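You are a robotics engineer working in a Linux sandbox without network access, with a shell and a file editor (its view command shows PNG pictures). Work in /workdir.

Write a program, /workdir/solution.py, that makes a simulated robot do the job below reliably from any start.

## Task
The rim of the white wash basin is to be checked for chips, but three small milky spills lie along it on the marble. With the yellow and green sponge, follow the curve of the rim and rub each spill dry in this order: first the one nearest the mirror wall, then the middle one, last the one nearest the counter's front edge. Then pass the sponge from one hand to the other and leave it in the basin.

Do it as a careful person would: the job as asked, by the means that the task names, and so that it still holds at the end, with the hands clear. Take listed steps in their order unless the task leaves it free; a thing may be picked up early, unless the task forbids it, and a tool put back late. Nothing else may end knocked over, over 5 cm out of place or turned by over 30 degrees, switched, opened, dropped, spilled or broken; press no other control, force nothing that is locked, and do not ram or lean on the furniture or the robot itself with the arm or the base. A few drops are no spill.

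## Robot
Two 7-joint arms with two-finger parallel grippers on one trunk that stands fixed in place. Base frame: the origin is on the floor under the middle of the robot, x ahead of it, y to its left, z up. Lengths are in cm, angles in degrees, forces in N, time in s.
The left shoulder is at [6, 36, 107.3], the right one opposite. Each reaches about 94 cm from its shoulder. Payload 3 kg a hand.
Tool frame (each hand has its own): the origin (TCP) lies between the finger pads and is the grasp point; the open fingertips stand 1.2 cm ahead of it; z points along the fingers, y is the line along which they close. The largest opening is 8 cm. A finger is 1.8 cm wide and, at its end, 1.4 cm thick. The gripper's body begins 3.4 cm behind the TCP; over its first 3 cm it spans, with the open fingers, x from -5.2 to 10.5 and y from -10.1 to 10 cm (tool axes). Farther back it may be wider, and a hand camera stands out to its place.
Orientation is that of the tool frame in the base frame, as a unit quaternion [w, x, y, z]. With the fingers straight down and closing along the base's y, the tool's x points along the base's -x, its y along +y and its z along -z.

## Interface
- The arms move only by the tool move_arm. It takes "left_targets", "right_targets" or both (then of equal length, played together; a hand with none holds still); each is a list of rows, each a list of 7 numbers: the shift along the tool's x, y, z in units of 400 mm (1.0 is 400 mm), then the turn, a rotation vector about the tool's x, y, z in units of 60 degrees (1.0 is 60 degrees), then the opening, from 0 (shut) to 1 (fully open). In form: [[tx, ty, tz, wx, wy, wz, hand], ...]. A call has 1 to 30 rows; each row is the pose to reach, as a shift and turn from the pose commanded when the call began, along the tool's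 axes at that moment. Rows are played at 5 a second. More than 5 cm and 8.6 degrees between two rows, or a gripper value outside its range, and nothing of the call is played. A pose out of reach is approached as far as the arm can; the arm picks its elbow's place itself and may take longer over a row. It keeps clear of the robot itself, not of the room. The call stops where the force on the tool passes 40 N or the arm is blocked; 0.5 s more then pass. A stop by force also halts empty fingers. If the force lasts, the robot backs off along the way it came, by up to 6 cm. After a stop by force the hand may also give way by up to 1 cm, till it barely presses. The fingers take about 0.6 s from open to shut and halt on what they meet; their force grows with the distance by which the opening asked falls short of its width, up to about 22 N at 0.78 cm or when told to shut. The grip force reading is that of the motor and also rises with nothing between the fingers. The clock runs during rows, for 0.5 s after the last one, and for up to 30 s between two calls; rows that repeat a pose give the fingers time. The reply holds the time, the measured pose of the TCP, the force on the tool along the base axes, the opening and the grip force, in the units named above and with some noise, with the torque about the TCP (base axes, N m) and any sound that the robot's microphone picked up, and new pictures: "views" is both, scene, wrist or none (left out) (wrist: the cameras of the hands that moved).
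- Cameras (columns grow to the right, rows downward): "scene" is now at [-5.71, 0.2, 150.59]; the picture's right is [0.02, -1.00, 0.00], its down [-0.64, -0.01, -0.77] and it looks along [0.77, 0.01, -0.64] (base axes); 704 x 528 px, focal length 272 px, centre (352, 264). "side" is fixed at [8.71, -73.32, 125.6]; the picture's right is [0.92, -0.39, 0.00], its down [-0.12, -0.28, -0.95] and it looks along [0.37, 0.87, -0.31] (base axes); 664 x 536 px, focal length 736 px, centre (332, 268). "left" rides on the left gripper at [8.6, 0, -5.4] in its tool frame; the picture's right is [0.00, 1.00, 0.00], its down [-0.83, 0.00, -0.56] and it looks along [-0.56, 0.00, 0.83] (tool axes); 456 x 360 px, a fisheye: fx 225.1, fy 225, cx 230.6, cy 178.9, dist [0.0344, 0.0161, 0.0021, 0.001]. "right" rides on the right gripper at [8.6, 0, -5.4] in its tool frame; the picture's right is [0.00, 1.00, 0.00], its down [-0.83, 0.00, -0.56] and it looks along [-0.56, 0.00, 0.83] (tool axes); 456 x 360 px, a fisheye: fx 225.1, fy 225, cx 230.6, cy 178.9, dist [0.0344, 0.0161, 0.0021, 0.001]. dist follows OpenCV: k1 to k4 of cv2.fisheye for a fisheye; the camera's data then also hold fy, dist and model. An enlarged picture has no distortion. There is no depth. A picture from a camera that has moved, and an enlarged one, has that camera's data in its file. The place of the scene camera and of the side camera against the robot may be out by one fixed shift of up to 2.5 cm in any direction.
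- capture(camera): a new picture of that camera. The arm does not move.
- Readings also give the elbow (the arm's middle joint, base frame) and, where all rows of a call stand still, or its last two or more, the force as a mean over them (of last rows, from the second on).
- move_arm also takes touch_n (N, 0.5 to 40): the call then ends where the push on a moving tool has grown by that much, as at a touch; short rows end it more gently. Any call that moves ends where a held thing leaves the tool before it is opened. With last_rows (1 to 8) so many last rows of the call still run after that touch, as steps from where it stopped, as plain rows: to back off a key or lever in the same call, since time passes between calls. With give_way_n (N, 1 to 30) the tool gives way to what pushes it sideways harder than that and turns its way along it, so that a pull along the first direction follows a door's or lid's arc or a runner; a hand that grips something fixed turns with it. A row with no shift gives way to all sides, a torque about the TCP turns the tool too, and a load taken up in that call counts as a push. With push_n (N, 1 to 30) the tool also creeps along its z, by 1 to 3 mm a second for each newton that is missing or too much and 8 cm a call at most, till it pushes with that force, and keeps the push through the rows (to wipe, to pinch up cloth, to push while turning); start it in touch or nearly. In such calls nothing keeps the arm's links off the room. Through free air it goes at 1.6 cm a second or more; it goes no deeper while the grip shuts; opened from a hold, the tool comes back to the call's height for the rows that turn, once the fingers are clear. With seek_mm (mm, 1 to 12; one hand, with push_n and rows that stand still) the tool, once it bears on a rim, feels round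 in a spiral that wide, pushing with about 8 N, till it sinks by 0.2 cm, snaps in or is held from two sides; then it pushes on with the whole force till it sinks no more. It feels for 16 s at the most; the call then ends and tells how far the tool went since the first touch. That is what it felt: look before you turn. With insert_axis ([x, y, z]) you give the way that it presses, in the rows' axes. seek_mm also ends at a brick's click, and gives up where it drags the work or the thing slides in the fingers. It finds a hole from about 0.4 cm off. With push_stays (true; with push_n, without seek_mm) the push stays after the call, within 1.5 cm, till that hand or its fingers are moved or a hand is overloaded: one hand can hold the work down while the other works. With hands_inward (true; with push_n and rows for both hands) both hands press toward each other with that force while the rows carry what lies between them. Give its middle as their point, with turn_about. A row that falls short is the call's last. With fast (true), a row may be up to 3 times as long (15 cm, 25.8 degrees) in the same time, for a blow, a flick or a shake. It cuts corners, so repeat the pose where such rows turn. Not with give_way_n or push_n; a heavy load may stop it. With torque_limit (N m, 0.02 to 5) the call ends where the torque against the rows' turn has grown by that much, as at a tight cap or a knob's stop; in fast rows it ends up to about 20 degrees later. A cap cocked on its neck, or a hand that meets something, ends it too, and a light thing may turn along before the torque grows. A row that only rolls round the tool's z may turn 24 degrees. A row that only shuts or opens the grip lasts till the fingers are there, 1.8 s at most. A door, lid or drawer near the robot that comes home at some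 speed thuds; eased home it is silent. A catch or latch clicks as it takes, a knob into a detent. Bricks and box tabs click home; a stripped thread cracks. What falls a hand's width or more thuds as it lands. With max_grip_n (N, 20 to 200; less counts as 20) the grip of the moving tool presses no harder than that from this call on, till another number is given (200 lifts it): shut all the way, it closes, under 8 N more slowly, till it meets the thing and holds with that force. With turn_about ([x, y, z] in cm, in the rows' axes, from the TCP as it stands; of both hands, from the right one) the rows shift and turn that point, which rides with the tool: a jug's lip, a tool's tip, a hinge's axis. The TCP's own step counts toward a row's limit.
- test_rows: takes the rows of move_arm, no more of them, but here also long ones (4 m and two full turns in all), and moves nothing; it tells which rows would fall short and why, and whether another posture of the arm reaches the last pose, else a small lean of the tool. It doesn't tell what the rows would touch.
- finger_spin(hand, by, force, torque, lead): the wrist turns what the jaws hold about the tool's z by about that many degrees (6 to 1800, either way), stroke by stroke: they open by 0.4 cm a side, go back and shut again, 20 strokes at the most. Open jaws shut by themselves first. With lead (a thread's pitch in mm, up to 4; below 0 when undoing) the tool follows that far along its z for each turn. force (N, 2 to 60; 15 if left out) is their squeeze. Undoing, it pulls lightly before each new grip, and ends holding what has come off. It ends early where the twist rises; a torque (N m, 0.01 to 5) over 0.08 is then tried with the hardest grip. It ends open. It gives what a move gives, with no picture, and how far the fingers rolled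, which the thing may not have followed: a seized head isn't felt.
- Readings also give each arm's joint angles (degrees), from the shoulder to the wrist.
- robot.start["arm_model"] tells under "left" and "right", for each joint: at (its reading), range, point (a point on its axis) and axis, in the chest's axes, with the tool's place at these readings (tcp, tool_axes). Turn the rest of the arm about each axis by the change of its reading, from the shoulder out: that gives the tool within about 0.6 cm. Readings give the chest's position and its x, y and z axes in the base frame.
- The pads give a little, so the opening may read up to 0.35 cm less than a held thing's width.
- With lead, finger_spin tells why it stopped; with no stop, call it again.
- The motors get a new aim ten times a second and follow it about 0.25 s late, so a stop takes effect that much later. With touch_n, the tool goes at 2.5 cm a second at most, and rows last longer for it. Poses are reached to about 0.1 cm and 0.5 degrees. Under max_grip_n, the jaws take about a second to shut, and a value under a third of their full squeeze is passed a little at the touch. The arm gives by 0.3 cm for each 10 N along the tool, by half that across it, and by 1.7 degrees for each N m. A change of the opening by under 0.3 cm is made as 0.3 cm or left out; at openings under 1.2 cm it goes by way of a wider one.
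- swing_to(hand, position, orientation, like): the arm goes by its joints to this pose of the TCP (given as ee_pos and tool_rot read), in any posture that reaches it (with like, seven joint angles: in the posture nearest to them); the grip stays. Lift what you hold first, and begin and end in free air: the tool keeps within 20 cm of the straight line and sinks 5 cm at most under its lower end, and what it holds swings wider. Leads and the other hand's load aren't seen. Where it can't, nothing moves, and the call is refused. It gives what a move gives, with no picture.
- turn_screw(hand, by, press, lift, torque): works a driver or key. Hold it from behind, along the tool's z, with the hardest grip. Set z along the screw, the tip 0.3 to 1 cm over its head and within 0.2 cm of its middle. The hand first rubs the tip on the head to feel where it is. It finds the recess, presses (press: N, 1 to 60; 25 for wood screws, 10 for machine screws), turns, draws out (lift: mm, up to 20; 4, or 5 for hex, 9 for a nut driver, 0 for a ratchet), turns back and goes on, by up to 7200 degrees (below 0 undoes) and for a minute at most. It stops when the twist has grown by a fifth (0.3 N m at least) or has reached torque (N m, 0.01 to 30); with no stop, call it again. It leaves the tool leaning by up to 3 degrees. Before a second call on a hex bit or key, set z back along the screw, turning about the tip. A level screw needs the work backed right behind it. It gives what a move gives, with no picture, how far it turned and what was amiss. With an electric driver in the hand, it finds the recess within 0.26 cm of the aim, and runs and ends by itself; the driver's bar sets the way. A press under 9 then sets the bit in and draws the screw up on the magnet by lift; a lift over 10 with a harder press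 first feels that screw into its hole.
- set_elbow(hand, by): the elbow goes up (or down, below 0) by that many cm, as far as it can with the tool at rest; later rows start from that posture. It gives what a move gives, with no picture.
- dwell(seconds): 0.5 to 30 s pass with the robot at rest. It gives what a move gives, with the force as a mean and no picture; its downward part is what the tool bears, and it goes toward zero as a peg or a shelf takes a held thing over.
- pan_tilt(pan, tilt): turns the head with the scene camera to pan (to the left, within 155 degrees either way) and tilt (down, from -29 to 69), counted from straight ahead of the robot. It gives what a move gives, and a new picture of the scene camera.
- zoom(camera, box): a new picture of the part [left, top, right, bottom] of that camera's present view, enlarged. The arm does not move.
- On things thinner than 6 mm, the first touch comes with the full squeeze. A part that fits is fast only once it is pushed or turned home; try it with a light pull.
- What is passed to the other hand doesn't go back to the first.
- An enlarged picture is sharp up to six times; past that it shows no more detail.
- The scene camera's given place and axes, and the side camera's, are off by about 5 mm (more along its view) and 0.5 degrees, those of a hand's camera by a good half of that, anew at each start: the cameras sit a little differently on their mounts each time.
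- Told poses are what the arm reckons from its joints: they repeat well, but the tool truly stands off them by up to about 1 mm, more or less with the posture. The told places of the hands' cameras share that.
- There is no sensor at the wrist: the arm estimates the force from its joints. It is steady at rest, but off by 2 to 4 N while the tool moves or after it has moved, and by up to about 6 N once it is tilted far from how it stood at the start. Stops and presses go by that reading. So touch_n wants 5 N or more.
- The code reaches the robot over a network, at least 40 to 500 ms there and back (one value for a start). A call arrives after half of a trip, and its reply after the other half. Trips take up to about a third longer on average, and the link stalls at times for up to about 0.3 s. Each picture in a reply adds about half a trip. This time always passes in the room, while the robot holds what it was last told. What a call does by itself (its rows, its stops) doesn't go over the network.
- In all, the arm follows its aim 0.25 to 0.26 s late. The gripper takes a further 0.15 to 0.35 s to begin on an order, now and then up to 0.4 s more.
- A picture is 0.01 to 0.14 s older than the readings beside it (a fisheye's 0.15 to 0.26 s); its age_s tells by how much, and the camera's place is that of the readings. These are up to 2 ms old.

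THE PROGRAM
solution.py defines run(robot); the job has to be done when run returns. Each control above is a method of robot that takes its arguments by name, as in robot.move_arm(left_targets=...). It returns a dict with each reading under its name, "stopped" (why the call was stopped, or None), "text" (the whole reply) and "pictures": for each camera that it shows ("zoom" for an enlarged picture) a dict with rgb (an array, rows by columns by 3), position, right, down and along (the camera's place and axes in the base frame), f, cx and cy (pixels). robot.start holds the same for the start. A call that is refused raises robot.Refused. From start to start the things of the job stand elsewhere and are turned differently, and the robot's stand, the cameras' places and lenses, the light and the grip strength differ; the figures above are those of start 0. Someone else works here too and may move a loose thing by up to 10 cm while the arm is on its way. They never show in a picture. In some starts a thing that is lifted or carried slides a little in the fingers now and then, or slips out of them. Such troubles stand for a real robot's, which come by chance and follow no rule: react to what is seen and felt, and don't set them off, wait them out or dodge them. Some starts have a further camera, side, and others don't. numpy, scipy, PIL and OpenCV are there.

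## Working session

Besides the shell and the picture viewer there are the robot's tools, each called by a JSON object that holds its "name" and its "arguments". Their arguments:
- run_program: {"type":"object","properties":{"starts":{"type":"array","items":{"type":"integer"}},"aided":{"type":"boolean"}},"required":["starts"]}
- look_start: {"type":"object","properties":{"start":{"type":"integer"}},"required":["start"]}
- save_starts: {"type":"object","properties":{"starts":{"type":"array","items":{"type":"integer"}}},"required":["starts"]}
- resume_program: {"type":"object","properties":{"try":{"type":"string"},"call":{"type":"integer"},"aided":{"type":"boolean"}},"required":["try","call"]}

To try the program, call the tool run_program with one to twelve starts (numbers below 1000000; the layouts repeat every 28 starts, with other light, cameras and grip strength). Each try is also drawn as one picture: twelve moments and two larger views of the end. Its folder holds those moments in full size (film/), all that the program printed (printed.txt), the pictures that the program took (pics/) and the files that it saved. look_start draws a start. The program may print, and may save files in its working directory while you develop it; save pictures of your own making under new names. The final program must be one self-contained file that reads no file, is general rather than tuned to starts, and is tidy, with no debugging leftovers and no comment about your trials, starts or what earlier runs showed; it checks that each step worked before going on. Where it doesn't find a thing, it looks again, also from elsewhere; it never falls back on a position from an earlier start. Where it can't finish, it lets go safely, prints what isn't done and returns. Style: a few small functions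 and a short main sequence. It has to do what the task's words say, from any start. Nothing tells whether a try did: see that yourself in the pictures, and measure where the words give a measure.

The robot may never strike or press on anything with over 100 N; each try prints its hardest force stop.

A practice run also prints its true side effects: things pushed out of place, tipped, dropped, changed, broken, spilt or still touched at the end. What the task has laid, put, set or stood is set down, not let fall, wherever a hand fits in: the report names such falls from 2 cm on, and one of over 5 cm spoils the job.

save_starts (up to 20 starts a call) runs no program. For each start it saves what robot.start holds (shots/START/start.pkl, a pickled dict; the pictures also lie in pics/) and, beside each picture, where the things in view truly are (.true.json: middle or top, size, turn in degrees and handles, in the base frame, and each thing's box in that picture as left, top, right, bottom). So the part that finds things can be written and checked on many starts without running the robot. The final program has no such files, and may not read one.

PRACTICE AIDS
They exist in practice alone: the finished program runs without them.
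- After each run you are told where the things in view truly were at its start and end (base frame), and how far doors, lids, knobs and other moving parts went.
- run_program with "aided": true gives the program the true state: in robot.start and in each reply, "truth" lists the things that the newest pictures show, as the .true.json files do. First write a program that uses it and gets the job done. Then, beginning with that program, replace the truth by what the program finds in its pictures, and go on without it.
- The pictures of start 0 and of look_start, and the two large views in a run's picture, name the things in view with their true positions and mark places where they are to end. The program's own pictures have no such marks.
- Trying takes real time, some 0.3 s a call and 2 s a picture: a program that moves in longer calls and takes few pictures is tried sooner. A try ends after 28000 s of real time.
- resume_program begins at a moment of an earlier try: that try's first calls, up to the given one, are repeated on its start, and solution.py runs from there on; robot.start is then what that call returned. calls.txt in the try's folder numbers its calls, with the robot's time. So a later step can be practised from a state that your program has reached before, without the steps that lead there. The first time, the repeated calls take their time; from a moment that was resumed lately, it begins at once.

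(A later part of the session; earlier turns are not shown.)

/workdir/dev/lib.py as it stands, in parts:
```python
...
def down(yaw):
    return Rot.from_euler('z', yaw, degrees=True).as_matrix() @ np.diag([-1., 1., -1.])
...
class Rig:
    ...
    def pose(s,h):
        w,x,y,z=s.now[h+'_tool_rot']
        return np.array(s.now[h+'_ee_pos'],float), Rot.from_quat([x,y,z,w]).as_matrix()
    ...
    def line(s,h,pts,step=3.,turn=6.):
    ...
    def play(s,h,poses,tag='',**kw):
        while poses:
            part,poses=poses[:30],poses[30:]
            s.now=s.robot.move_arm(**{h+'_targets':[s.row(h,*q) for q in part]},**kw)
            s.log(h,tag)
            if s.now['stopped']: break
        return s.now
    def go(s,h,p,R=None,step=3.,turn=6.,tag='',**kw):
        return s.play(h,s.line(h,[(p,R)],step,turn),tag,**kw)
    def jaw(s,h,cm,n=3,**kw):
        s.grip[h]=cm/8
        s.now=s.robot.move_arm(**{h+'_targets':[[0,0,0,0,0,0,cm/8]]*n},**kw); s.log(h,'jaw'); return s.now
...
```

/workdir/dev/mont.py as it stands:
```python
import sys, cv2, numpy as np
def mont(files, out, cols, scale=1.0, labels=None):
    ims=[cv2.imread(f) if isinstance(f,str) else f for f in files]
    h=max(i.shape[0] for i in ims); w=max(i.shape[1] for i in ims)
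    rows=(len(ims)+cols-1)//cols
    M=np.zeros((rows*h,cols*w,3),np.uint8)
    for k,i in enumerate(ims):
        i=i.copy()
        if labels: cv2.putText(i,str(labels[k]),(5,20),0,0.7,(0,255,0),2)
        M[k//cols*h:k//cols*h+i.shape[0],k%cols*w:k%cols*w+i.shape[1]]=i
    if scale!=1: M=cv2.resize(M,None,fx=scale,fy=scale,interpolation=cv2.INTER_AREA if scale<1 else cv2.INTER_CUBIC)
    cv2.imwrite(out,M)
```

View /workdir/runs/006_start0/film.png

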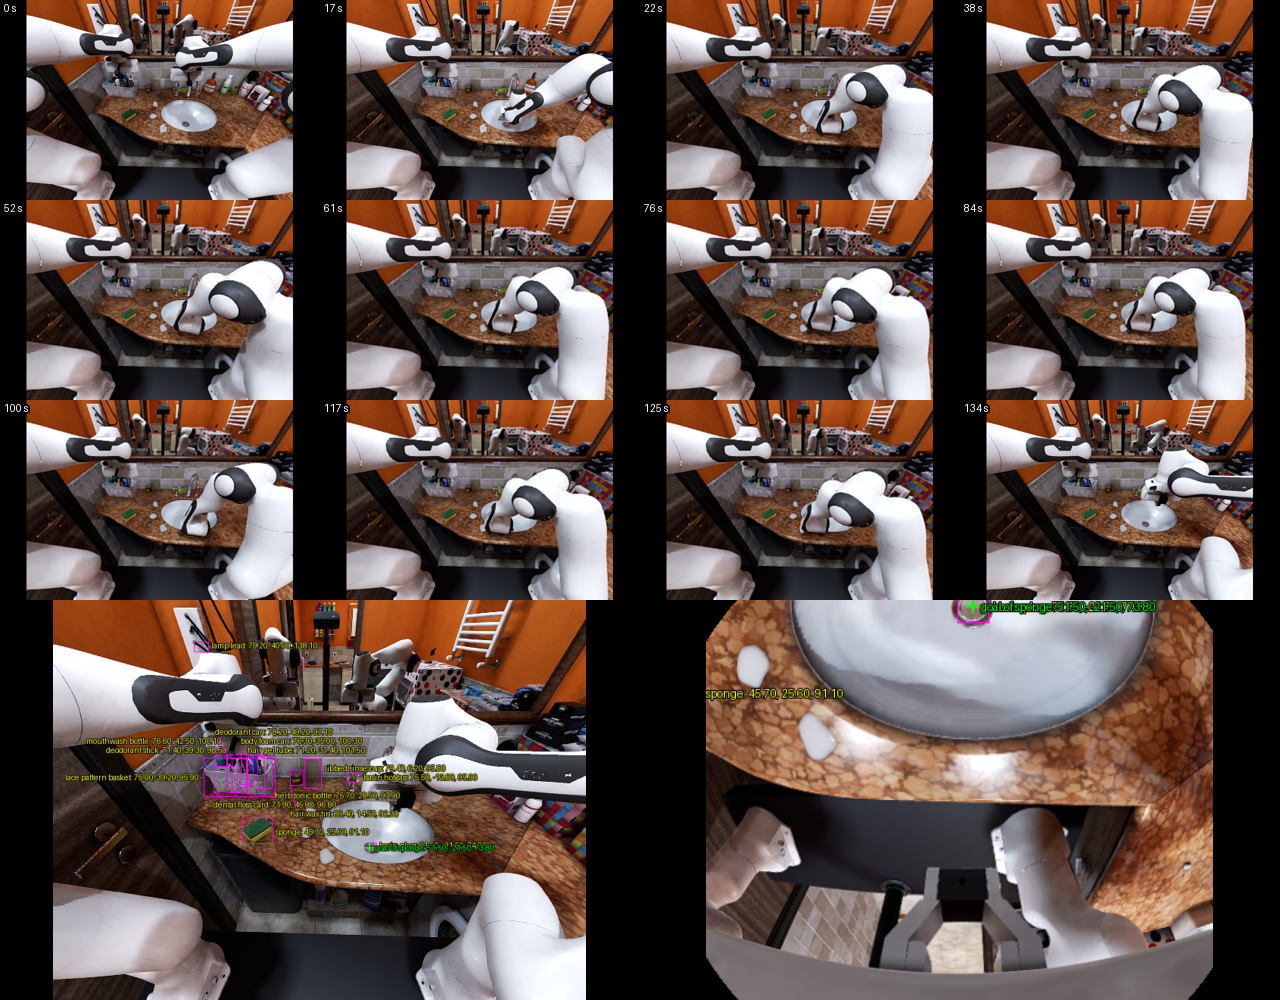

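```bash
cd /workdir; cat > dev/e4.py <<'E'
def run(robot):
    g=Rig(robot)
    g.go('left',[50,25,118],down(0))
    g.go('right',[36,-20,118])
    g.jaw('right',0)
    g.play('right',g.line('right',[([36,-20,118],down(90)),([36,-20,118],down(180))]))
    g.go('right',[40,-16,100])
    g.go('right',[43,-16,93])
    g.go('right',[45.5,-15.5,87],views='both')
    for x,y,yaw in [(-6,6,180),(-6,7,180),(-6,8,180),(-7,6,180),(-8,6,180),(-5,8,180),(-6,7,165),(-6,8,165),(-6,9,165),(-7,8,165),(-8,7,160),(-7,9,155)]:
        R=down(yaw)
        g.go('right',[51.5+x,-21.5+y,87],R)
        g.go('right',[51.5+x,-21.5+y,74],step=1,touch_n=6)
        p,_=g.pose('right')
        f0=np.array(g.now['right_contact_force']); t0=np.array(g.now['right_ft_torque'])
        g.go('right',p-[0,0,.3],step=1)
        tip=p+R[:,2]*1.2
        print('PROBE',x,y,yaw,'tip',tip-[51.5,-21.5,73.8],np.array(g.now['right_contact_force'])-f0,np.array(g.now['right_ft_torque'])-t0)
        g.go('right',[51.5+x,-21.5+y,87])
    g.go('right',[45,-16,87],down(180))
    g.go('right',[43,-16,93])
    g.go('right',[36,-20,112])
E
cat dev/lib.py dev/e4.py > solution.py
```

```text
(no output)
```

{"name": "run_program", "arguments": {"starts": [0], "aided": true}}

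```text
start 0: the program ran to its end; ended at 125 s after 59 calls; force stops 1, the hardest at 40 N; side effects: none; picture: runs/007_start0/film.png
truly, at the start (base frame, cm): sponge middle [45.7, 25.6, 91.1]; wash basin top [51.5, -21.5, 73.8], turned -180.0 degrees; hair gel tube middle [71.2, 31.4, 101.5], turned -135.0 degrees; basin hot tap middle [75.5, -13.8, 95.9], turned to 0.0 degrees (shut 0.0, open 180.0); herb tonic bottle middle [75.7, 28.5, 97.9], turned -110.0 degrees; deodorant stick middle [71.4, 39.3, 98.5], turned -110.0 degrees; body foam can middle [76.3, 35.0, 100.3], turned -110.0 degrees; basin plug rod middle [75.4, -24.3, 95.8], slid to -0.0 (shut 0.0, open 2.0); mouthwash bottle middle [76.6, 42.5, 100.1], turned -100.0 degrees; lamp lead middle [79.2, 40.0, 138.1]; lace pattern basket middle [75.0, 39.2, 95.9], turned 173.0 degrees; basin cold tap middle [74.7, -34.2, 95.9], turned to 0.0 degrees (shut 0.0, open 180.0); dental floss card middle [71.9, 45.8, 96.8], turned -95.0 degrees; green basin cloth middle [80.8, -21.7, 90.5], its own corners [[81.1, -14.8, 89.6], [80.9, -28.1, 89.6], [78.0, -28.9, 91.2], [77.4, -15.5, 91.0]], 34% lying open; hair wax tin middle [80.4, 14.5, 92.3], turned -120.0 degrees; ribbed rinse cup middle [79.4, 6.2, 95.8], turned -180.0 degrees
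truly, at the end (base frame, cm): sponge middle [45.7, 25.6, 91.1]; wash basin top [51.5, -21.5, 73.8], turned -180.0 degrees; hair gel tube middle [71.2, 31.4, 101.5], turned -135.0 degrees; deodorant stick middle [71.4, 39.3, 98.5], turned -110.0 degrees; herb tonic bottle middle [75.7, 28.5, 97.9], turned -110.0 degrees; body foam can middle [76.3, 35.0, 100.3], turned -110.0 degrees; lace pattern basket middle [75.0, 39.2, 95.9], turned 173.0 degrees; mouthwash bottle middle [76.6, 42.5, 100.1], turned -100.0 degrees; lamp lead middle [79.2, 40.0, 138.1]; dental floss card middle [71.9, 45.8, 96.8], turned -95.0 degrees; basin plug middle [51.5, -21.5, 74.8], slid to 0.8 (shut 0.0, open 0.8); hair wax tin middle [80.4, 14.5, 92.3], turned -120.0 degrees; ribbed rinse cup middle [79.4, 6.2, 95.8], turned -180.0 degrees; deodorant can middle [78.2, 49.2, 97.1], turned -100.0 degrees; basin plug rod middle [75.4, -24.3, 95.8], slid to -0.0 (shut 0.0, open 2.0); basin hot tap middle [75.5, -13.8, 95.9], turned to 0.0 degrees (shut 0.0, open 180.0)
truly, parts that move: basin hot tap turns from 0 (shut) to 180 (open) degrees: 0 at the start, 0 to 0 on the way, 0 at the end; basin plug rod slides from 0 (shut) to 20 (open) mm: -0 at the start, -0 to -0 on the way, -0 at the end; basin cold tap turns from 0 (shut) to 180 (open) degrees: 0 at the start, 0 to 0 on the way, 0 at the end; soap pump slides from 0 (shut) to 13 (open) mm: -0 at the start, -0 to -0 on the way, -0 at the end; door lever turns from 0 (shut) to 35 (open) degrees: -0 at the start, -0 to -0 on the way, -0 at the end; basin plug slides from 0 (shut) to 8 (open) mm: 8 at the start, 8 to 8 on the way, 8 at the end
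7.02  1.1 ] [-1.8  1.2  7.3] [0.12 0.06 0.04]
 t 111.3 right p [43.52, -14.37, 86.66] q [0.001, 0.985, -0.174, 0.0] F [-0.4, -1.2, -1.3] o 0.0 g 0.1 J [87.6, 6.9, -55.5, 150.1, 12.7, 26.6, -139.1]   right joints allow a turn about the tool's z of: [290.0, -70.0] | stops so far: 1, the hardest at 40 N
 t 112.1 right p [44.45, -12.53, 86.99] q [0.001, 0.976, -0.217, -0.001] F [-1.3, 0.5, -0.7] o 0.0 g 0.0 J [87.2, 9.7, -53.5, 146.6, 16.4, 28.7, -135.2]   right joints allow a turn about the tool's z of: [290.0, -80.0] | stops so far: 1, the hardest at 40 N
 t 117.3 right p [44.5, -12.42, 76.32] q [0.0, 0.976, -0.216, -0.001] F [-1.4, -0.1, 1.0] o 0.0 g 0.1 J [68.5, 28.8, -29.0, 140.9, 46.3, 19.0, -157.2] STOP stopped in row 12 (right hand): the force on the tool changed by as much as was asked; the commanded pose now lies on the row's line, as far along as the tool got right joints allow a turn about the tool's z of: [290.0, -130.0] | stops so far: 1, the hardest at 40 N | stopped in row 12 (right hand): the force on the tool changed by as much as was asked; the commanded pose now lies on the row's line, as far along as the tool got
 t 118.0 right p [44.5, -12.43, 76.31] q [-0.002, 0.976, -0.216, -0.001] F [-3.6, 1.2, 8.2] o 0.0 g 0.1 J [68.0, 28.7, -28.7, 140.9, 46.6, 18.9, -157.6]   right joints allow a turn about the tool's z of: [290.0, -130.0] | stops so far: 1, the hardest at 40 N
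PROBE -7 9 155 tip [-7.    9.08  1.32] [-2.2  1.3  7.2] [0.17 0.1  0.04]
 t 119.5 right p [44.54, -12.49, 86.65] q [0.0, 0.976, -0.216, 0.0] F [-0.3, -1.7, -1.3] o 0.0 g 0.1 J [87.7, 10.9, -53.6, 146.3, 18.6, 28.5, -136.9]   right joints allow a turn about the tool's z of: [290.0, -80.0] | stops so far: 1, the hardest at 40 N
 t 121.2 right p [44.99, -16.03, 87.11] q [0.0, 1.0, -0.002, 0.0] F [-0.3, 0.1, -0.6] o 0.0 g 0.1 J [81.3, 6.3, -52.5, 149.2, 10.9, 27.4, -160.5]   right joints allow a turn about the tool's z of: [320.0, -50.0] | stops so far: 1, the hardest at 40 N
 t 122.5 right p [42.99, -16.0, 92.93] q [0.0, 1.0, -0.003, 0.0] F [0.7, 0.0, -0.2] o 0.0 g 0.2 J [81.1, -12.9, -54.6, 151.0, -17.4, 37.8, -138.6]   right joints allow a turn about the tool's z of: [270.0, -100.0] | stops so far: 1, the hardest at 40 N
 t 124.5 right p [36.09, -20.09, 111.98] q [-0.001, 1.0, -0.004, 0.002] F [1.2, -0.9, -0.9] o 0.0 g 0.1 J [67.3, -47.6, -31.7, 146.9, -23.6, 77.0, -129.4]   right joints allow a turn about the tool's z of: [330.0, -120.0] | stops so far: 1, the hardest at 40 N
```

```bash
cd /workdir; d=$(ls -d runs/*/ | tail -1); grep PROBE $d/printed.txt; grep -c leant $d/printed.txt; cut -c1-200 $d/printed.txt | head -14
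```

```text
PROBE -6 6 180 tip [-6.11  6.02  0.06] [-4.7 -1.5  9.7] [0.02 0.12 0.04]
PROBE -6 7 180 tip [-5.88  7.05  0.04] [0.4 2.  7. ] [-0.04 -0.01 -0.08]
PROBE -6 8 180 tip [-5.97  7.95  0.72] [ 0.1 -2.1  3.6] [ 0.31  0.03 -0.02]
PROBE -7 6 180 tip [-7.04  6.    0.04] [-2.6 -1.4  9. ] [-0.03  0.08  0.02]
PROBE -8 6 180 tip [-8.06  5.98  1.01] [-1.8 -0.8  8.4] [0.11 0.09 0.04]
PROBE -5 8 180 tip [-4.96  7.93  0.06] [0.9 0.1 5.6] [-0.23  0.02 -0.04]
PROBE -6 7 165 tip [-6.02  6.99  0.05] [-2.7 -1.2  8.3] [-0.06 -0.06  0.06]
PROBE -6 8 165 tip [-6.04  8.03  0.03] [-1.6 -1.3  7.5] [-0.05  0.05  0.02]
PROBE -6 9 165 tip [-5.95  8.97  0.98] [-2.4 -2.6  8.2] [0.08 0.07 0.01]
PROBE -7 8 165 tip [-6.97  7.9   0.88] [-2.4 -2.1  7.6] [0.08 0.06 0.01]
PROBE -8 7 160 tip [-7.97  7.02  1.1 ] [-1.8  1.2  7.3] [0.12 0.06 0.04]
PROBE -7 9 155 tip [-7.    9.08  1.32] [-2.2  1.3  7.2] [0.17 0.1  0.04]
0
 t 1.0 left p [50.13, 25.0, 117.92] q [0.0, 0.0, 1.0, 0.001] F [-1.6, -1.0, -0.3] o 8.0 g 0.0 J [6.8, -19.4, 6.2, 123.2, 2.0, 76.1, 12.2]   left joints allow a turn about the tool's z of: [230.0, -110
 t 2.9 right p [35.99, -19.97, 117.99] q [0.001, 0.0, 1.0, 0.001] F [0.0, 0.6, 0.6] o 8.0 g 0.1 J [19.7, -40.5, 6.3, 139.5, 4.2, 80.7, 23.9]   right joints allow a turn about the tool's z of: [160.0, 
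jaw t 4.9 right p [35.96, -19.99, 118.02] q [0.001, 0.001, 1.0, 0.001] F [-0.3, 0.2, 0.8] o 0.0 g 17.2 J [19.7, -40.5, 6.3, 139.5, 4.2, 80.8, 23.9]   right joints allow a turn about the tool's z of: [
 t 11.4 right p [35.98, -19.99, 118.04] q [0.0, 0.999, -0.052, 0.0] F [-0.3, -0.2, -0.4] o 0.0 g 17.1 J [63.3, -45.5, -25.3, 138.6, -17.9, 84.3, -127.4]   right joints allow a turn about the tool's z 
 t 12.2 right p [35.96, -20.01, 117.96] q [0.0, 1.0, 0.001, 0.0] F [-0.4, 0.4, 0.7] o 0.0 g 17.5 J [64.7, -46.0, -26.3, 138.7, -18.7, 84.5, -132.5]   right joints allow a turn about the tool's z of: [
 t 14.3 right p [40.02, -16.01, 99.94] q [0.001, 1.0, 0.0, 0.0] F [0.9, 0.0, 0.6] o 0.0 g 18.0 J [68.9, -26.6, -38.8, 151.5, -21.0, 51.7, -133.4]   right joints allow a turn about the tool's z of: [27
 t 15.5 right p [43.0, -16.05, 93.03] q [0.001, 1.0, 0.0, -0.001] F [0.0, -1.1, 1.1] o 0.0 g 17.2 J [73.7, -11.2, -46.9, 151.1, -13.5, 37.5, -141.7]   right joints allow a turn about the tool's z of: 
 t 16.6 right p [45.51, -15.49, 87.03] q [0.0, 1.0, 0.001, -0.003] F [-1.2, 0.1, 1.2] o 0.0 g 17.2 J [76.2, 7.3, -47.1, 147.6, 11.6, 28.2, -161.0]   right joints allow a turn about the tool's z of: [3
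 t 17.4 right p [45.48, -15.46, 86.93] q [0.001, 1.0, 0.001, 0.003] F [-0.6, -1.7, 1.2] o 0.0 g 17.4 J [76.4, 7.3, -47.1, 148.1, 11.3, 27.2, -160.6]   right joints allow a turn about the tool's z of: 
 t 23.2 right p [45.39, -15.48, 75.06] q [0.001, 1.0, 0.001, 0.002] F [-0.3, -1.2, 1.1] o 0.0 g 16.9 J [57.9, 29.0, -22.2, 141.9, 44.3, 14.9, -185.1] STOP stopped in row 13 (right hand): the force on 
 t 23.9 right p [45.4, -15.48, 75.05] q [0.0, 1.0, 0.001, 0.001] F [-5.0, -2.7, 10.8] o 0.0 g 17.5 J [57.7, 29.0, -22.1, 141.8, 44.2, 15.1, -185.1]   right joints allow a turn about the tool's z of: [
PROBE -6 6 180 tip [-6.11  6.02  0.06] [-4.7 -1.5  9.7] [0.02 0.12 0.04]
 t 25.4 right p [45.54, -15.55, 86.67] q [0.001, 1.0, 0.001, 0.003] F [-0.4, 0.1, -1.4] o 0.0 g 17.6 J [77.7, 8.1, -48.2, 148.0, 12.9, 26.9, -161.9]   right joints allow a turn about the tool's z of: 
 t 26.2 right p [45.49, -14.42, 87.02] q [0.001, 1.0, 0.001, -0.002] F [-1.2, -0.4, 0.0] o 0.0 g 17.1 J [78.0, 8.3, -47.5, 146.7, 12.9, 28.5, -160.7]   right joints allow a turn about the tool's z of:
```

```bash
cd /workdir; grep -n "passed its limit" runs/007_start0/printed.txt | cut -c1-200; cat > dev/e5.py <<'E'
def frame(x,z):
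    x=np.array(x,float); z=np.array(z,float); return np.column_stack([x,np.cross(z,x),z])
def tr(g):
    print('   TRUE',[t for t in g.now.get('truth',[]) if t['name']=='sponge'])
def run(robot):
    g=Rig(robot)
    sp=[t for t in robot.start['truth'] if t['name']=='sponge'][0]
    c=np.array(sp['corners'])[:,:2]; e=[c[1]-c[0],c[2]-c[1]]; e=max(e,key=np.linalg.norm)
    yaw=(np.degrees(np.arctan2(e[1],e[0]))+90)%180-90
    x,y,_=sp['centre']; print(yaw)
    g.go('right',[40,-30,118])
    g.go('left',[x,y,104],down(yaw))
    g.go('left',[x,y,91.7],step=1.5)
    g.jaw('left',3.6,views='wrist')
    g.go('left',[x,y,96],step=1.5,views='wrist'); tr(g)
    for (sx,sy),yaw in (((60.5,5.3),-10),((46.3,6.3),10),((36,-1.7),35)):
        R=down(yaw); t=-R[:,0]; n=R[:,1]; c=np.array([sx,sy,0])
        g.go('left',c+[0,0,96],R)
        g.go('left',c+[0,0,92.5],R)
        g.go('left',c+[0,0,90.5],R,step=.5,touch_n=5)
        z=g.pose('left')[0][2]; c[2]=z
        pts=[(c+t*a+n*b,R) for a,b in ((2.5,0),(-2.5,0),(2.5,1.2),(-2.5,1.2),(2.5,-1.2),(-2.5,-1.2),(0,0))]
        g.play('left',g.line('left',pts,step=1.3),'rub',push_n=6,views='wrist'); tr(g)
        robot.zoom(camera='side',box=[250,220,560,420])
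        g.go('left',c+[0,0,10],R)
        g.go('left',c+[0,0,10]+t*5.5,R,views='wrist')
        robot.zoom(camera='side',box=[250,220,560,420])
    H=np.array([42,0,106.])
    RL=frame([-1,0,0],[0,-1,0]); RR=frame([1,0,0],[0,1,0])
    g.go('left',H+[0,3,4],down(0))
    g.go('left',H,RL,views='both'); tr(g)
    g.play('right',g.line('right',[([40,-22,118],down(90)),([40,-22,118],down(180))]))
    g.go('right',H+[-2.8,-12,0],RR,views='both')
    g.go('right',H+[-2.8,-5,0],RR,views='wrist')
    g.go('right',H+[-2.8,-1.2,0],RR,step=1,views='both')
    robot.zoom(camera='scene',box=[300,200,420,320])
    g.jaw('right',3.6,views='wrist'); tr(g)
    g.jaw('left',8,views='wrist'); tr(g)
    g.go('left',H+[0,8,0],step=1.5,views='both'); tr(g)
    g.go('left',[45,28,115],down(0))
    g.go('right',[40,-13,102],down(170),views='both'); tr(g)
    g.go('right',[43.5,-15,93.5])
    g.go('right',[46,-15,87])
    g.go('right',[46,-15,79],views='wrist'); tr(g)
    g.go('right',[46,-15,75.2],step=.5,touch_n=5,views='wrist'); tr(g)
    g.jaw('right',8,views='wrist'); tr(g)
    g.go('right',[46,-15,87],step=1.5,views='wrist'); tr(g)
    g.go('right',[43.5,-15,93.5])
    g.go('right',[38,-20,105],views='both'); tr(g)
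E
cat dev/lib.py dev/e5.py > solution.py
```

```text
40: t 75.0 right p [45.48, -14.51, 75.05] q [0.002, 0.991, -0.13, -0.001] F [-0.5, -0.6, 1.2] o 0.0 g 0.1 J [62.4, 30.3, -25.6, 140.3, 46.9, 17.4, -170.7] STOP stopped in row 13 (right hand): the forc
```

{"name": "run_program", "arguments": {"starts": [0], "aided": true}}

```text
start 0: the program ran to its end; ended at 94 s after 49 calls; force stops 0; side effects: none; picture: runs/008_start0/film.png
truly, at the start (base frame, cm): sponge middle [45.7, 25.6, 91.1]; wash basin top [51.5, -21.5, 73.8], turned -180.0 degrees; hair gel tube middle [71.2, 31.4, 101.5], turned -135.0 degrees; basin hot tap middle [75.5, -13.8, 95.9], turned to 0.0 degrees (shut 0.0, open 180.0); herb tonic bottle middle [75.7, 28.5, 97.9], turned -110.0 degrees; deodorant stick middle [71.4, 39.3, 98.5], turned -110.0 degrees; body foam can middle [76.3, 35.0, 100.3], turned -110.0 degrees; basin plug rod middle [75.4, -24.3, 95.8], slid to -0.0 (shut 0.0, open 2.0); mouthwash bottle middle [76.6, 42.5, 100.1], turned -100.0 degrees; lamp lead middle [79.2, 40.0, 138.1]; lace pattern basket middle [75.0, 39.2, 95.9], turned 173.0 degrees; basin cold tap middle [74.7, -34.2, 95.9], turned to 0.0 degrees (shut 0.0, open 180.0); dental floss card middle [71.9, 45.8, 96.8], turned -95.0 degrees; green basin cloth middle [80.8, -21.7, 90.5], its own corners [[81.1, -14.8, 89.6], [80.9, -28.1, 89.6], [78.0, -28.9, 91.2], [77.4, -15.5, 91.0]], 34% lying open; hair wax tin middle [80.4, 14.5, 92.3], turned -120.0 degrees; ribbed rinse cup middle [79.4, 6.2, 95.8], turned -180.0 degrees
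truly, at the end (base frame, cm): sponge middle [49.0, -15.6, 75.7]; wash basin top [51.5, -21.5, 73.8], turned -180.0 degrees; hair gel tube middle [71.2, 31.4, 101.5], turned -135.0 degrees; deodorant stick middle [71.4, 39.3, 98.5], turned -110.0 degrees; basin plug middle [51.5, -21.5, 74.8], slid to 0.8 (shut 0.0, open 0.8); herb tonic bottle middle [75.7, 28.5, 97.9], turned -110.0 degrees; body foam can middle [76.3, 35.0, 100.3], turned -110.0 degrees; lace pattern basket middle [75.0, 39.2, 95.9], turned 173.0 degrees; dental floss card middle [71.9, 45.8, 96.8], turned -95.0 degrees; mouthwash bottle middle [76.6, 42.5, 100.1], turned -100.0 degrees; basin plug rod middle [75.4, -24.3, 95.8], slid to -0.0 (shut 0.0, open 2.0); door lever middle [22.6, 59.5, 110.0], turned to -0.0 degrees (shut 0.0, open 35.0); basin hot tap middle [75.5, -13.8, 95.9], turned to 0.0 degrees (shut 0.0, open 180.0); lamp lead middle [79.2, 40.0, 138.1]; hair wax tin middle [80.4, 14.5, 92.3], turned -120.0 degrees; ribbed rinse cup middle [79.4, 6.2, 95.8], turned -180.0 degrees
truly, parts that move: basin hot tap turns from 0 (shut) to 180 (open) degrees: 0 at the start, 0 to 0 on the way, 0 at the end; basin plug rod slides from 0 (shut) to 20 (open) mm: -0 at the start, -0 to -0 on the way, -0 at the end; basin cold tap turns from 0 (shut) to 180 (open) degrees: 0 at the start, 0 to 0 on the way, 0 at the end; soap pump slides from 0 (shut) to 13 (open) mm: -0 at the start, -0 to -0 on the way, -0 at the end; door lever turns from 0 (shut) to 35 (open) degrees: -0 at the start, -0 to -0 on the way, -0 at the end; basin plug slides from 0 (shut) to 8 (open) mm: 8 at the start, 8 to 8 on the way, 8 at the end
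.8 right p [46.06, -14.92, 78.99] q [0.001, 0.996, -0.086, 0.002] F [0.2, 0.6, 1.1] o 3.8 g 7.1 J [55.1, 21.3, -22.5, 144.2, 26.4, 17.6, -161.3]   right joints allow a turn about the tool's z of: [310.0, -110.0]
   TRUE [{'name': 'sponge', 'centre': [49.0, -15.4, 78.2], 'corners': [[52.9, -19.2, 77.0], [54.0, -13.2, 79.3], [45.0, -12.4, 77.0], [44.3, -17.0, 77.3]], 'top_z': 80.0}]
 t 87.2 right p [46.04, -14.94, 75.84] q [0.001, 0.996, -0.086, 0.002] F [-0.2, -0.8, 2.1] o 3.82 g 7.2 J [49.8, 26.5, -16.3, 142.4, 30.3, 13.7, -164.6] STOP stopped in row 8 (right hand): the force on the tool changed by as much as was asked; the commanded pose now lies on the row's line, as far along as the tool got right joints allow a turn about the tool's z of: [310.0, -110.0] | stopped in row 8 (right hand): the force on the tool changed by as much as was asked; the commanded pose now lies on the row's line, as far along as the tool got
   TRUE [{'name': 'sponge', 'centre': [49.0, -15.4, 75.6], 'corners': [[52.9, -19.3, 74.9], [53.9, -13.1, 76.9], [44.9, -12.6, 74.0], [44.3, -16.8, 74.1]], 'top_z': 77.7}]
jaw t 88.8 right p [45.93, -15.47, 75.97] q [-0.002, 0.996, -0.088, 0.002] F [-2.1, -12.6, 6.6] o 7.71 g 0.1 J [48.8, 25.9, -15.8, 143.1, 30.8, 13.4, -165.5]   right joints allow a turn about the tool's z of: [310.0, -110.0]
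   TRUE [{'name': 'sponge', 'centre': [49.0, -15.6, 75.7], 'corners': [[53.1, -19.2, 74.9], [53.7, -13.0, 76.7], [44.8, -12.0, 76.6], [44.2, -18.2, 74.7]], 'top_z': 77.6}]
 t 91.0 right p [46.0, -14.48, 86.76] q [0.001, 0.996, -0.086, 0.003] F [-1.4, 0.2, -0.3] o 8.0 g 0.0 J [60.5, 7.3, -31.0, 146.5, 7.5, 27.2, -147.1]   right joints allow a turn about the tool's z of: [300.0, -60.0]
   TRUE [{'name': 'sponge', 'centre': [49.0, -15.6, 75.7], 'corners': [[53.1, -19.2, 74.9], [53.7, -13.0, 76.7], [44.8, -12.0, 76.6], [44.2, -18.2, 74.7]], 'top_z': 77.6}]
 t 92.2 right p [43.6, -15.1, 93.57] q [0.001, 0.996, -0.086, 0.004] F [0.7, -0.2, -0.3] o 8.0 g 0.1 J [59.7, -8.5, -31.3, 149.8, -7.8, 37.4, -135.3]   right joints allow a turn about the tool's z of: [260.0, -110.0]
 t 93.7 right p [37.95, -19.95, 104.98] q [0.001, 0.996, -0.086, 0.004] F [0.9, -0.2, -1.3] o 8.0 g 0.1 J [54.9, -36.9, -26.8, 153.5, -18.4, 61.3, -128.2]   right joints allow a turn about the tool's z of: [310.0, -120.0]
   TRUE [{'name': 'sponge', 'centre': [49.0, -15.6, 75.7], 'corners': [[53.1, -19.2, 74.9], [53.7, -13.0, 76.7], [44.8, -12.0, 76.6], [44.2, -18.2, 74.7]], 'top_z': 77.6}]
```

```bash
cd /workdir; d=$(ls -d runs/*/ | tail -1); sed -e 's/\(left\|right\) joints allow a turn about the tool.s z of//' $d/printed.txt | cut -c1-300
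```

```text
-41.36704926051178
 t 2.0 right p [40.03, -29.94, 117.93] q [0.001, 0.0, 1.0, 0.001] F [0.1, 0.4, 0.6] o 8.0 g 0.1 J [13.0, -39.2, -2.2, 138.9, -1.3, 80.1, 11.5]   : [170.0, -280.0]
 t 3.9 left p [45.7, 25.62, 104.05] q [-0.001, 0.353, 0.936, 0.001] F [-1.8, -1.6, 0.6] o 8.0 g 0.1 J [12.1, -21.7, 2.5, 146.2, 0.9, 55.6, -27.5]   : [230.0, -190.0]
 t 6.3 left p [45.75, 25.53, 91.7] q [-0.001, 0.353, 0.936, 0.001] F [-1.4, -0.4, -0.9] o 8.0 g 0.1 J [11.9, -7.4, 3.0, 153.5, 0.4, 34.0, -26.9]   : [180.0, -150.0]
jaw t 8.7 left p [45.76, 25.52, 91.72] q [0.0, 0.353, 0.936, 0.001] F [-0.4, -1.1, 0.4] o 3.88 g 7.6 J [11.9, -7.5, 3.0, 153.6, 0.4, 34.0, -26.9]   : [180.0, -150.0]
 t 9.9 left p [45.66, 25.64, 95.95] q [0.0, 0.353, 0.936, 0.001] F [-1.3, -1.5, -0.6] o 3.88 g 7.6 J [12.0, -13.6, 2.8, 152.1, 0.8, 41.6, -27.3]   : [190.0, -150.0]
   TRUE [{'name': 'sponge', 'centre': [45.6, 25.7, 95.3], 'corners': [[46.8, 20.6, 94.0], [50.9, 25.2, 94.0], [44.5, 30.9, 94.0], [40.4, 26.3, 94.0]], 'top_z': 96.9}]
 t 12.3 left p [60.52, 5.28, 96.06] q [0.0, 0.091, 0.996, -0.001] F [-1.2, 0.4, -0.4] o 3.88 g 7.6 J [20.7, 20.3, 9.4, 108.4, -4.0, 51.6, 21.6]   : [260.0, -100.0]
 t 13.3 left p [60.5, 5.28, 92.49] q [0.0, 0.086, 0.996, -0.002] F [-0.8, -0.2, 0.7] o 3.88 g 7.5 J [20.9, 23.3, 9.1, 109.7, -4.7, 47.3, 22.5]   : [260.0, -100.0]
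 t 14.6 left p [60.51, 5.29, 91.64] q [0.001, 0.086, 0.996, -0.002] F [-2.2, -0.5, 0.0] o 3.88 g 8.1 J [21.0, 24.0, 8.9, 109.9, -4.9, 46.2, 22.6] STOP stopped in row 4 (left hand): the force on the tool changed by as much as was asked; the commanded pose now lies on the row's line, as far along as t
rub t 20.4 left p [60.45, 5.21, 91.19] q [0.001, 0.087, 0.996, 0.003] F [-3.2, 0.5, 4.3] o 3.88 g 7.8 J [21.3, 24.5, 8.7, 109.9, -5.4, 46.0, 23.0]   : [260.0, -130.0]
   TRUE [{'name': 'sponge', 'centre': [60.3, 5.2, 91.1], 'corners': [[63.8, 1.4, 92.4], [65.0, 7.6, 92.3], [56.5, 9.0, 89.9], [55.4, 3.0, 89.9]], 'top_z': 92.9}]
 t 21.8 left p [60.57, 5.4, 101.35] q [-0.002, 0.086, 0.996, 0.002] F [-1.0, -1.8, -0.3] o 3.88 g 7.5 J [20.6, 16.7, 9.6, 105.2, -3.3, 58.8, 21.5]   : [260.0, -100.0]
 t 22.8 left p [65.89, 4.32, 101.64] q [0.002, 0.087, 0.996, -0.002] F [-2.6, -1.0, 1.1] o 3.86 g 7.4 J [20.4, 25.4, 8.9, 91.8, -4.1, 62.8, 20.3]   : [250.0, -100.0]
 t 24.9 left p [46.28, 6.3, 96.07] q [0.0, -0.087, 0.996, 0.002] F [0.0, 0.6, 0.0] o 3.86 g 7.4 J [25.2, 0.9, 11.3, 135.3, -0.5, 44.0, 46.8]   : [250.0, -70.0]
 t 25.8 left p [46.3, 6.29, 92.5] q [-0.001, -0.087, 0.996, -0.002] F [-1.8, -0.7, 0.9] o 3.86 g 7.4 J [25.1, 4.9, 11.2, 136.7, -1.1, 38.5, 47.1]   : [260.0, -70.0]
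 t 27.4 left p [46.33, 6.25, 91.45] q [0.0, -0.086, 0.996, -0.003] F [-1.4, -0.7, 1.4] o 3.88 g 7.5 J [25.1, 6.3, 11.2, 136.9, -1.7, 36.8, 47.5] STOP stopped in row 5 (left hand): the force on the tool changed by as much as was asked; the commanded pose now lies on the row's line, as far along as th
rub t 33.1 left p [46.29, 6.25, 91.1] q [0.0, -0.086, 0.996, 0.002] F [-3.8, -2.6, 6.2] o 3.88 g 8.1 J [25.0, 6.7, 11.3, 136.8, -2.4, 36.7, 48.1]   : [260.0, -70.0]
   TRUE [{'name': 'sponge', 'centre': [46.1, 6.2, 91.1], 'corners': [[42.3, 2.5, 89.9], [50.8, 3.8, 92.4], [49.7, 10.0, 92.3], [41.3, 8.4, 89.9]], 'top_z': 92.9}]
 t 34.6 left p [46.29, 6.37, 101.23] q [-0.001, -0.088, 0.996, 0.003] F [-0.9, -1.6, -0.2] o 3.88 g 7.4 J [24.6, -4.0, 11.7, 132.3, 0.8, 51.9, 45.8]   : [250.0, -70.0]
 t 35.6 left p [51.73, 7.29, 101.48] q [0.0, -0.091, 0.996, -0.001] F [-1.5, 0.0, 0.6] o 3.88 g 8.0 J [22.4, 2.3, 9.7, 124.5, -0.4, 53.2, 42.8]   : [250.0, -70.0]
 t 37.8 left p [35.97, -1.66, 95.88] q [-0.002, -0.297, 0.955, -0.001] F [-2.0, -1.4, -1.7] o 3.88 g 7.3 J [31.4, -2.1, 20.0, 139.2, 1.3, 42.7, 85.1]   : [290.0, -30.0]
 t 38.7 left p [35.99, -1.64, 92.57] q [0.001, -0.302, 0.953, 0.002] F [-3.2, -0.1, -0.4] o 3.88 g 7.5 J [31.3, 2.2, 20.1, 140.2, -1.5, 38.0, 87.6]   : [290.0, -30.0]
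 t 40.3 left p [36.03, -1.8, 91.39] q [-0.001, -0.302, 0.953, -0.001] F [-2.3, -0.4, 2.4] o 3.88 g 7.6 J [31.3, 3.8, 20.0, 140.4, -2.0, 35.9, 88.1] STOP stopped in row 5 (left hand): the force on the tool changed by as much as was asked; the commanded pose now lies on the row's line, as far along as
rub t 46.1 left p [35.97, -1.78, 91.05] q [0.005, -0.301, 0.954, -0.002] F [-3.2, -3.9, 5.3] o 3.88 g 7.4 J [31.3, 4.1, 20.1, 140.9, -3.1, 34.9, 88.8]   : [300.0, -30.0]
   TRUE [{'name': 'sponge', 'centre': [35.9, -1.9, 91.1], 'corners': [[34.0, -6.9, 89.9], [41.1, -2.0, 91.2], [37.5, 3.1, 92.3], [30.5, -2.0, 89.9]], 'top_z': 92.9}]
 t 47.5 left p [36.0, -1.53, 101.12] q [-0.001, -0.301, 0.954, 0.002] F [-1.8, 0.1, -1.5] o 3.88 g 7.5 J [31.0, -7.5, 20.1, 136.2, 3.3, 51.1, 83.8]   : [290.0, -30.0]
 t 48.5 left p [40.61, 1.42, 101.36] q [-0.003, -0.3, 0.954, 0.0] F [-2.9, -1.7, 0.1] o 3.88 g 7.7 J [28.0, -6.0, 16.7, 134.4, 2.5, 51.6, 78.0]   : [290.0, -40.0]
 t 50.5 left p [41.97, 2.98, 110.01] q [0.003, 0.002, 1.0, 0.002] F [-1.2, -1.9, -0.7] o 3.88 g 7.3 J [29.2, -11.8, 12.7, 127.2, 2.5, 64.3, 40.4]   : [250.0, -80.0]
 t 54.3 left p [42.01, 0.04, 106.0] q [-0.001, 0.004, -0.705, 0.709] F [-0.8, 2.3, -4.3] o 3.88 g 7.9 J [43.2, -5.3, -16.9, 149.0, 111.6, 73.7, -57.3]   : [150.0, -170.0]
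   TRUE [{'name': 'sponge', 'centre': [41.9, -0.6, 106.0], 'corners': [[37.1, -2.1, 105.4], [46.7, -2.2, 105.2], [46.8, 0.8, 106.6], [37.1, 0.9, 106.6]], 'top_z': 109.2}]
 t 60.9 right p [40.01, -21.99, 117.98] q [0.001, 1.0, 0.0, 0.001] F [-0.9, 0.3, 0.2] o 8.0 g 0.1 J [58.0, -40.2, -26.8, 135.3, -17.2, 81.9, -140.6]   : [340.0, -110.0]
 t 64.7 right p [39.22, -11.94, 106.05] q [0.708, -0.706, 0.0, 0.001] F [-1.0, 2.9, -0.7] o 8.0 g 0.1 J [87.9, -88.6, -90.6, 167.9, 6.1, 14.5, -186.4]   : [350.0, -50.0]
 t 65.9 right p [39.15, -5.03, 105.96] q [0.707, -0.707, 0.001, 0.0] F [-1.4, 1.2, -0.9] o 8.0 g 0.2 J [105.7, -90.3, -90.9, 164.9, 5.0, -0.7, -185.9]   : [360.0, -70.0]
 t 67.2 right p [39.23, -1.2, 106.09] q [0.707, -0.707, 0.002, -0.001] F [-1.5, 0.4, -1.3] o 8.0 g 0.1 J [115.4, -91.0, -90.9, 161.7, 4.1, -7.3, -185.2]   : [360.0, -90.0]
jaw t 69.8 right p [39.2, -1.2, 106.05] q [0.707, -0.707, 0.003, 0.0] F [-1.7, 0.4, -1.2] o 3.74 g 5.8 J [115.4, -91.0, -91.0, 161.8, 4.1, -7.4, -185.2]   : [360.0, -90.0]
   TRUE [{'name': 'sponge', 'centre': [42.0, -0.5, 106.0], 'corners': [[46.8, -2.1, 105.2], [47.0, 0.9, 106.6], [37.3, 1.4, 106.5], [37.2, -2.0, 104.8]], 'top_z': 109.2}]
jaw t 71.5 left p [42.01, 0.02, 106.0] q [-0.001, 0.003, -0.706, 0.708] F [-2.4, 1.2, -2.1] o 8.0 g 0.1 J [43.1, -5.3, -16.8, 149.0, 111.4, 73.7, -57.2]   : [150.0, -170.0]
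   TRUE [{'name': 'sponge', 'centre': [42.2, -0.5, 106.0], 'corners': [[37.5, -2.0, 105.0], [46.9, -2.1, 105.2], [46.9, 1.0, 107.9], [37.5, 1.2, 107.4]], 'top_z': 109.2}]
 t 73.3 left p [42.0, 7.91, 105.98] q [-0.001, 0.003, -0.706, 0.708] F [-1.4, 1.2, -4.2] o 8.0 g 0.1 J [36.2, -10.2, -22.4, 154.2, 99.8, 78.8, -56.0]   : [150.0, -170.0]
   TRUE [{'name': 'sponge', 'centre': [42.2, -0.5, 106.0], 'corners': [[37.5, -2.0, 105.0], [46.9, -2.1, 105.2], [46.9, 0.9, 107.9], [37.5, 1.2, 107.4]], 'top_z': 109.2}]
 t 77.2 left p [45.07, 28.04, 115.05] q [-0.001, 0.002, 1.0, -0.001] F [0.0, -1.8, -0.2] o 8.0 g 0.1 J [9.3, -28.9, 1.8, 135.7, 1.0, 73.3, 10.4]   : [280.0, -170.0]
 t 81.1 right p [40.05, -12.95, 102.01] q [0.003, 0.996, -0.086, 0.002] F [0.1, 0.5, 0.8] o 3.8 g 6.5 J [61.3, -22.3, -26.8, 147.7, -12.8, 53.1, -126.0]   : [260.0, -120.0]
   TRUE [{'name': 'sponge', 'centre': [43.0, -13.5, 101.2], 'corners': [[46.9, -17.3, 100.0], [48.0, -11.2, 102.3], [39.0, -10.4, 100.0], [38.3, -15.0, 100.3]], 'top_z': 103.1}]
 t 82.5 right p [43.59, -15.05, 93.44] q [0.001, 0.996, -0.086, 0.002] F [-0.1, -0.4, 1.1] o 3.8 g 7.0 J [61.5, -8.3, -33.1, 149.6, -7.9, 37.5, -135.1]   : [260.0, -110.0]
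 t 83.7 right p [45.97, -14.96, 87.02] q [0.002, 0.996, -0.086, 0.002] F [0.0, 0.5, 1.1] o 3.8 g 6.6 J [61.5, 6.7, -32.5, 146.8, 7.1, 27.6, -147.3]   : [300.0, -60.0]
 t 84.8 right p [46.06, -14.92, 78.99] q [0.001, 0.996, -0.086, 0.002] F [0.2, 0.6, 1.1] o 3.8 g 7.1 J [55.1, 21.3, -22.5, 144.2, 26.4, 17.6, -161.3]   : [310.0, -110.0]
   TRUE [{'name': 'sponge', 'centre': [49.0, -15.4, 78.2], 'corners': [[52.9, -19.2, 77.0], [54.0, -13.2, 79.3], [45.0, -12.4, 77.0], [44.3, -17.0, 77.3]], 'top_z': 80.0}]
 t 87.2 right p [46.04, -14.94, 75.84] q [0.001, 0.996, -0.086, 0.002] F [-0.2, -0.8, 2.1] o 3.82 g 7.2 J [49.8, 26.5, -16.3, 142.4, 30.3, 13.7, -164.6] STOP stopped in row 8 (right hand): the force on the tool changed by as much as was asked; the commanded pose now lies on the row's line, as far al
   TRUE [{'name': 'sponge', 'centre': [49.0, -15.4, 75.6], 'corners': [[52.9, -19.3, 74.9], [53.9, -13.1, 76.9], [44.9, -12.6, 74.0], [44.3, -16.8, 74.1]], 'top_z': 77.7}]
jaw t 88.8 right p [45.93, -15.47, 75.97] q [-0.002, 0.996, -0.088, 0.002] F [-2.1, -12.6, 6.6] o 7.71 g 0.1 J [48.8, 25.9, -15.8, 143.1, 30.8, 13.4, -165.5]   : [310.0, -110.0]
   TRUE [{'name': 'sponge', 'centre': [49.0, -15.6, 75.7], 'corners': [[53.1, -19.2, 74.9], [53.7, -13.0, 76.7], [44.8, -12.0, 76.6], [44.2, -18.2, 74.7]], 'top_z': 77.6}]
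 t 91.0 right p [46.0, -14.48, 86.76] q [0.001, 0.996, -0.086, 0.003] F [-1.4, 0.2, -0.3] o 8.0 g 0.0 J [60.5, 7.3, -31.0, 146.5, 7.5, 27.2, -147.1]   : [300.0, -60.0]
   TRUE [{'name': 'sponge', 'centre': [49.0, -15.6, 75.7], 'corners': [[53.1, -19.2, 74.9], [53.7, -13.0, 76.7], [44.8, -12.0, 76.6], [44.2, -18.2, 74.7]], 'top_z': 77.6}]
 t 92.2 right p [43.6, -15.1, 93.57] q [0.001, 0.996, -0.086, 0.004] F [0.7, -0.2, -0.3] o 8.0 g 0.1 J [59.7, -8.5, -31.3, 149.8, -7.8, 37.4, -135.3]   : [260.0, -110.0]
 t 93.7 right p [37.95, -19.95, 104.98] q [0.001, 0.996, -0.086, 0.004] F [0.9, -0.2, -1.3] o 8.0 g 0.1 J [54.9, -36.9, -26.8, 153.5, -18.4, 61.3, -128.2]   : [310.0, -120.0]
   TRUE [{'name': 'sponge', 'centre': [49.0, -15.6, 75.7], 'corners': [[53.1, -19.2, 74.9], [53.7, -13.0, 76.7], [44.8, -12.0, 76.6], [44.2, -18.2, 74.7]], 'top_z': 77.6}]
```

```bash
cd /workdir; python3 -c "
import sys,glob; sys.path.insert(0,'dev')
from mont import *
d=sorted(glob.glob('runs/*/'))[-1]
f=sorted(glob.glob(d+'pics/*_zoom.png')); mont(f,'dev/m1.png',4,0.7,[x[-12:] for x in f])
f=sorted(glob.glob(d+'pics/*_left.png')+glob.glob(d+'pics/*_right.png'))[3:]; mont(f,'dev/m2.png',6,0.7,[x[-13:] for x in f])
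"; sed -n 40p runs/007_start0/printed.txt
```

```text
 t 75.0 right p [45.48, -14.51, 75.05] q [0.002, 0.991, -0.13, -0.001] F [-0.5, -0.6, 1.2] o 0.0 g 0.1 J [62.4, 30.3, -25.6, 140.3, 46.9, 17.4, -170.7] STOP stopped in row 13 (right hand): the force on the tool passed its limit at 40 N (the readings are from after the stop); the commanded pose is now the measured one right joints allow a turn about the tool's z of: [300.0, -120.0] | stops so far: 1, the hardest at 40 N | stopped in row 13 (right hand): the force on the tool passed its limit at 40 N (the readings are from after the stop); the commanded pose is now the measured one
```

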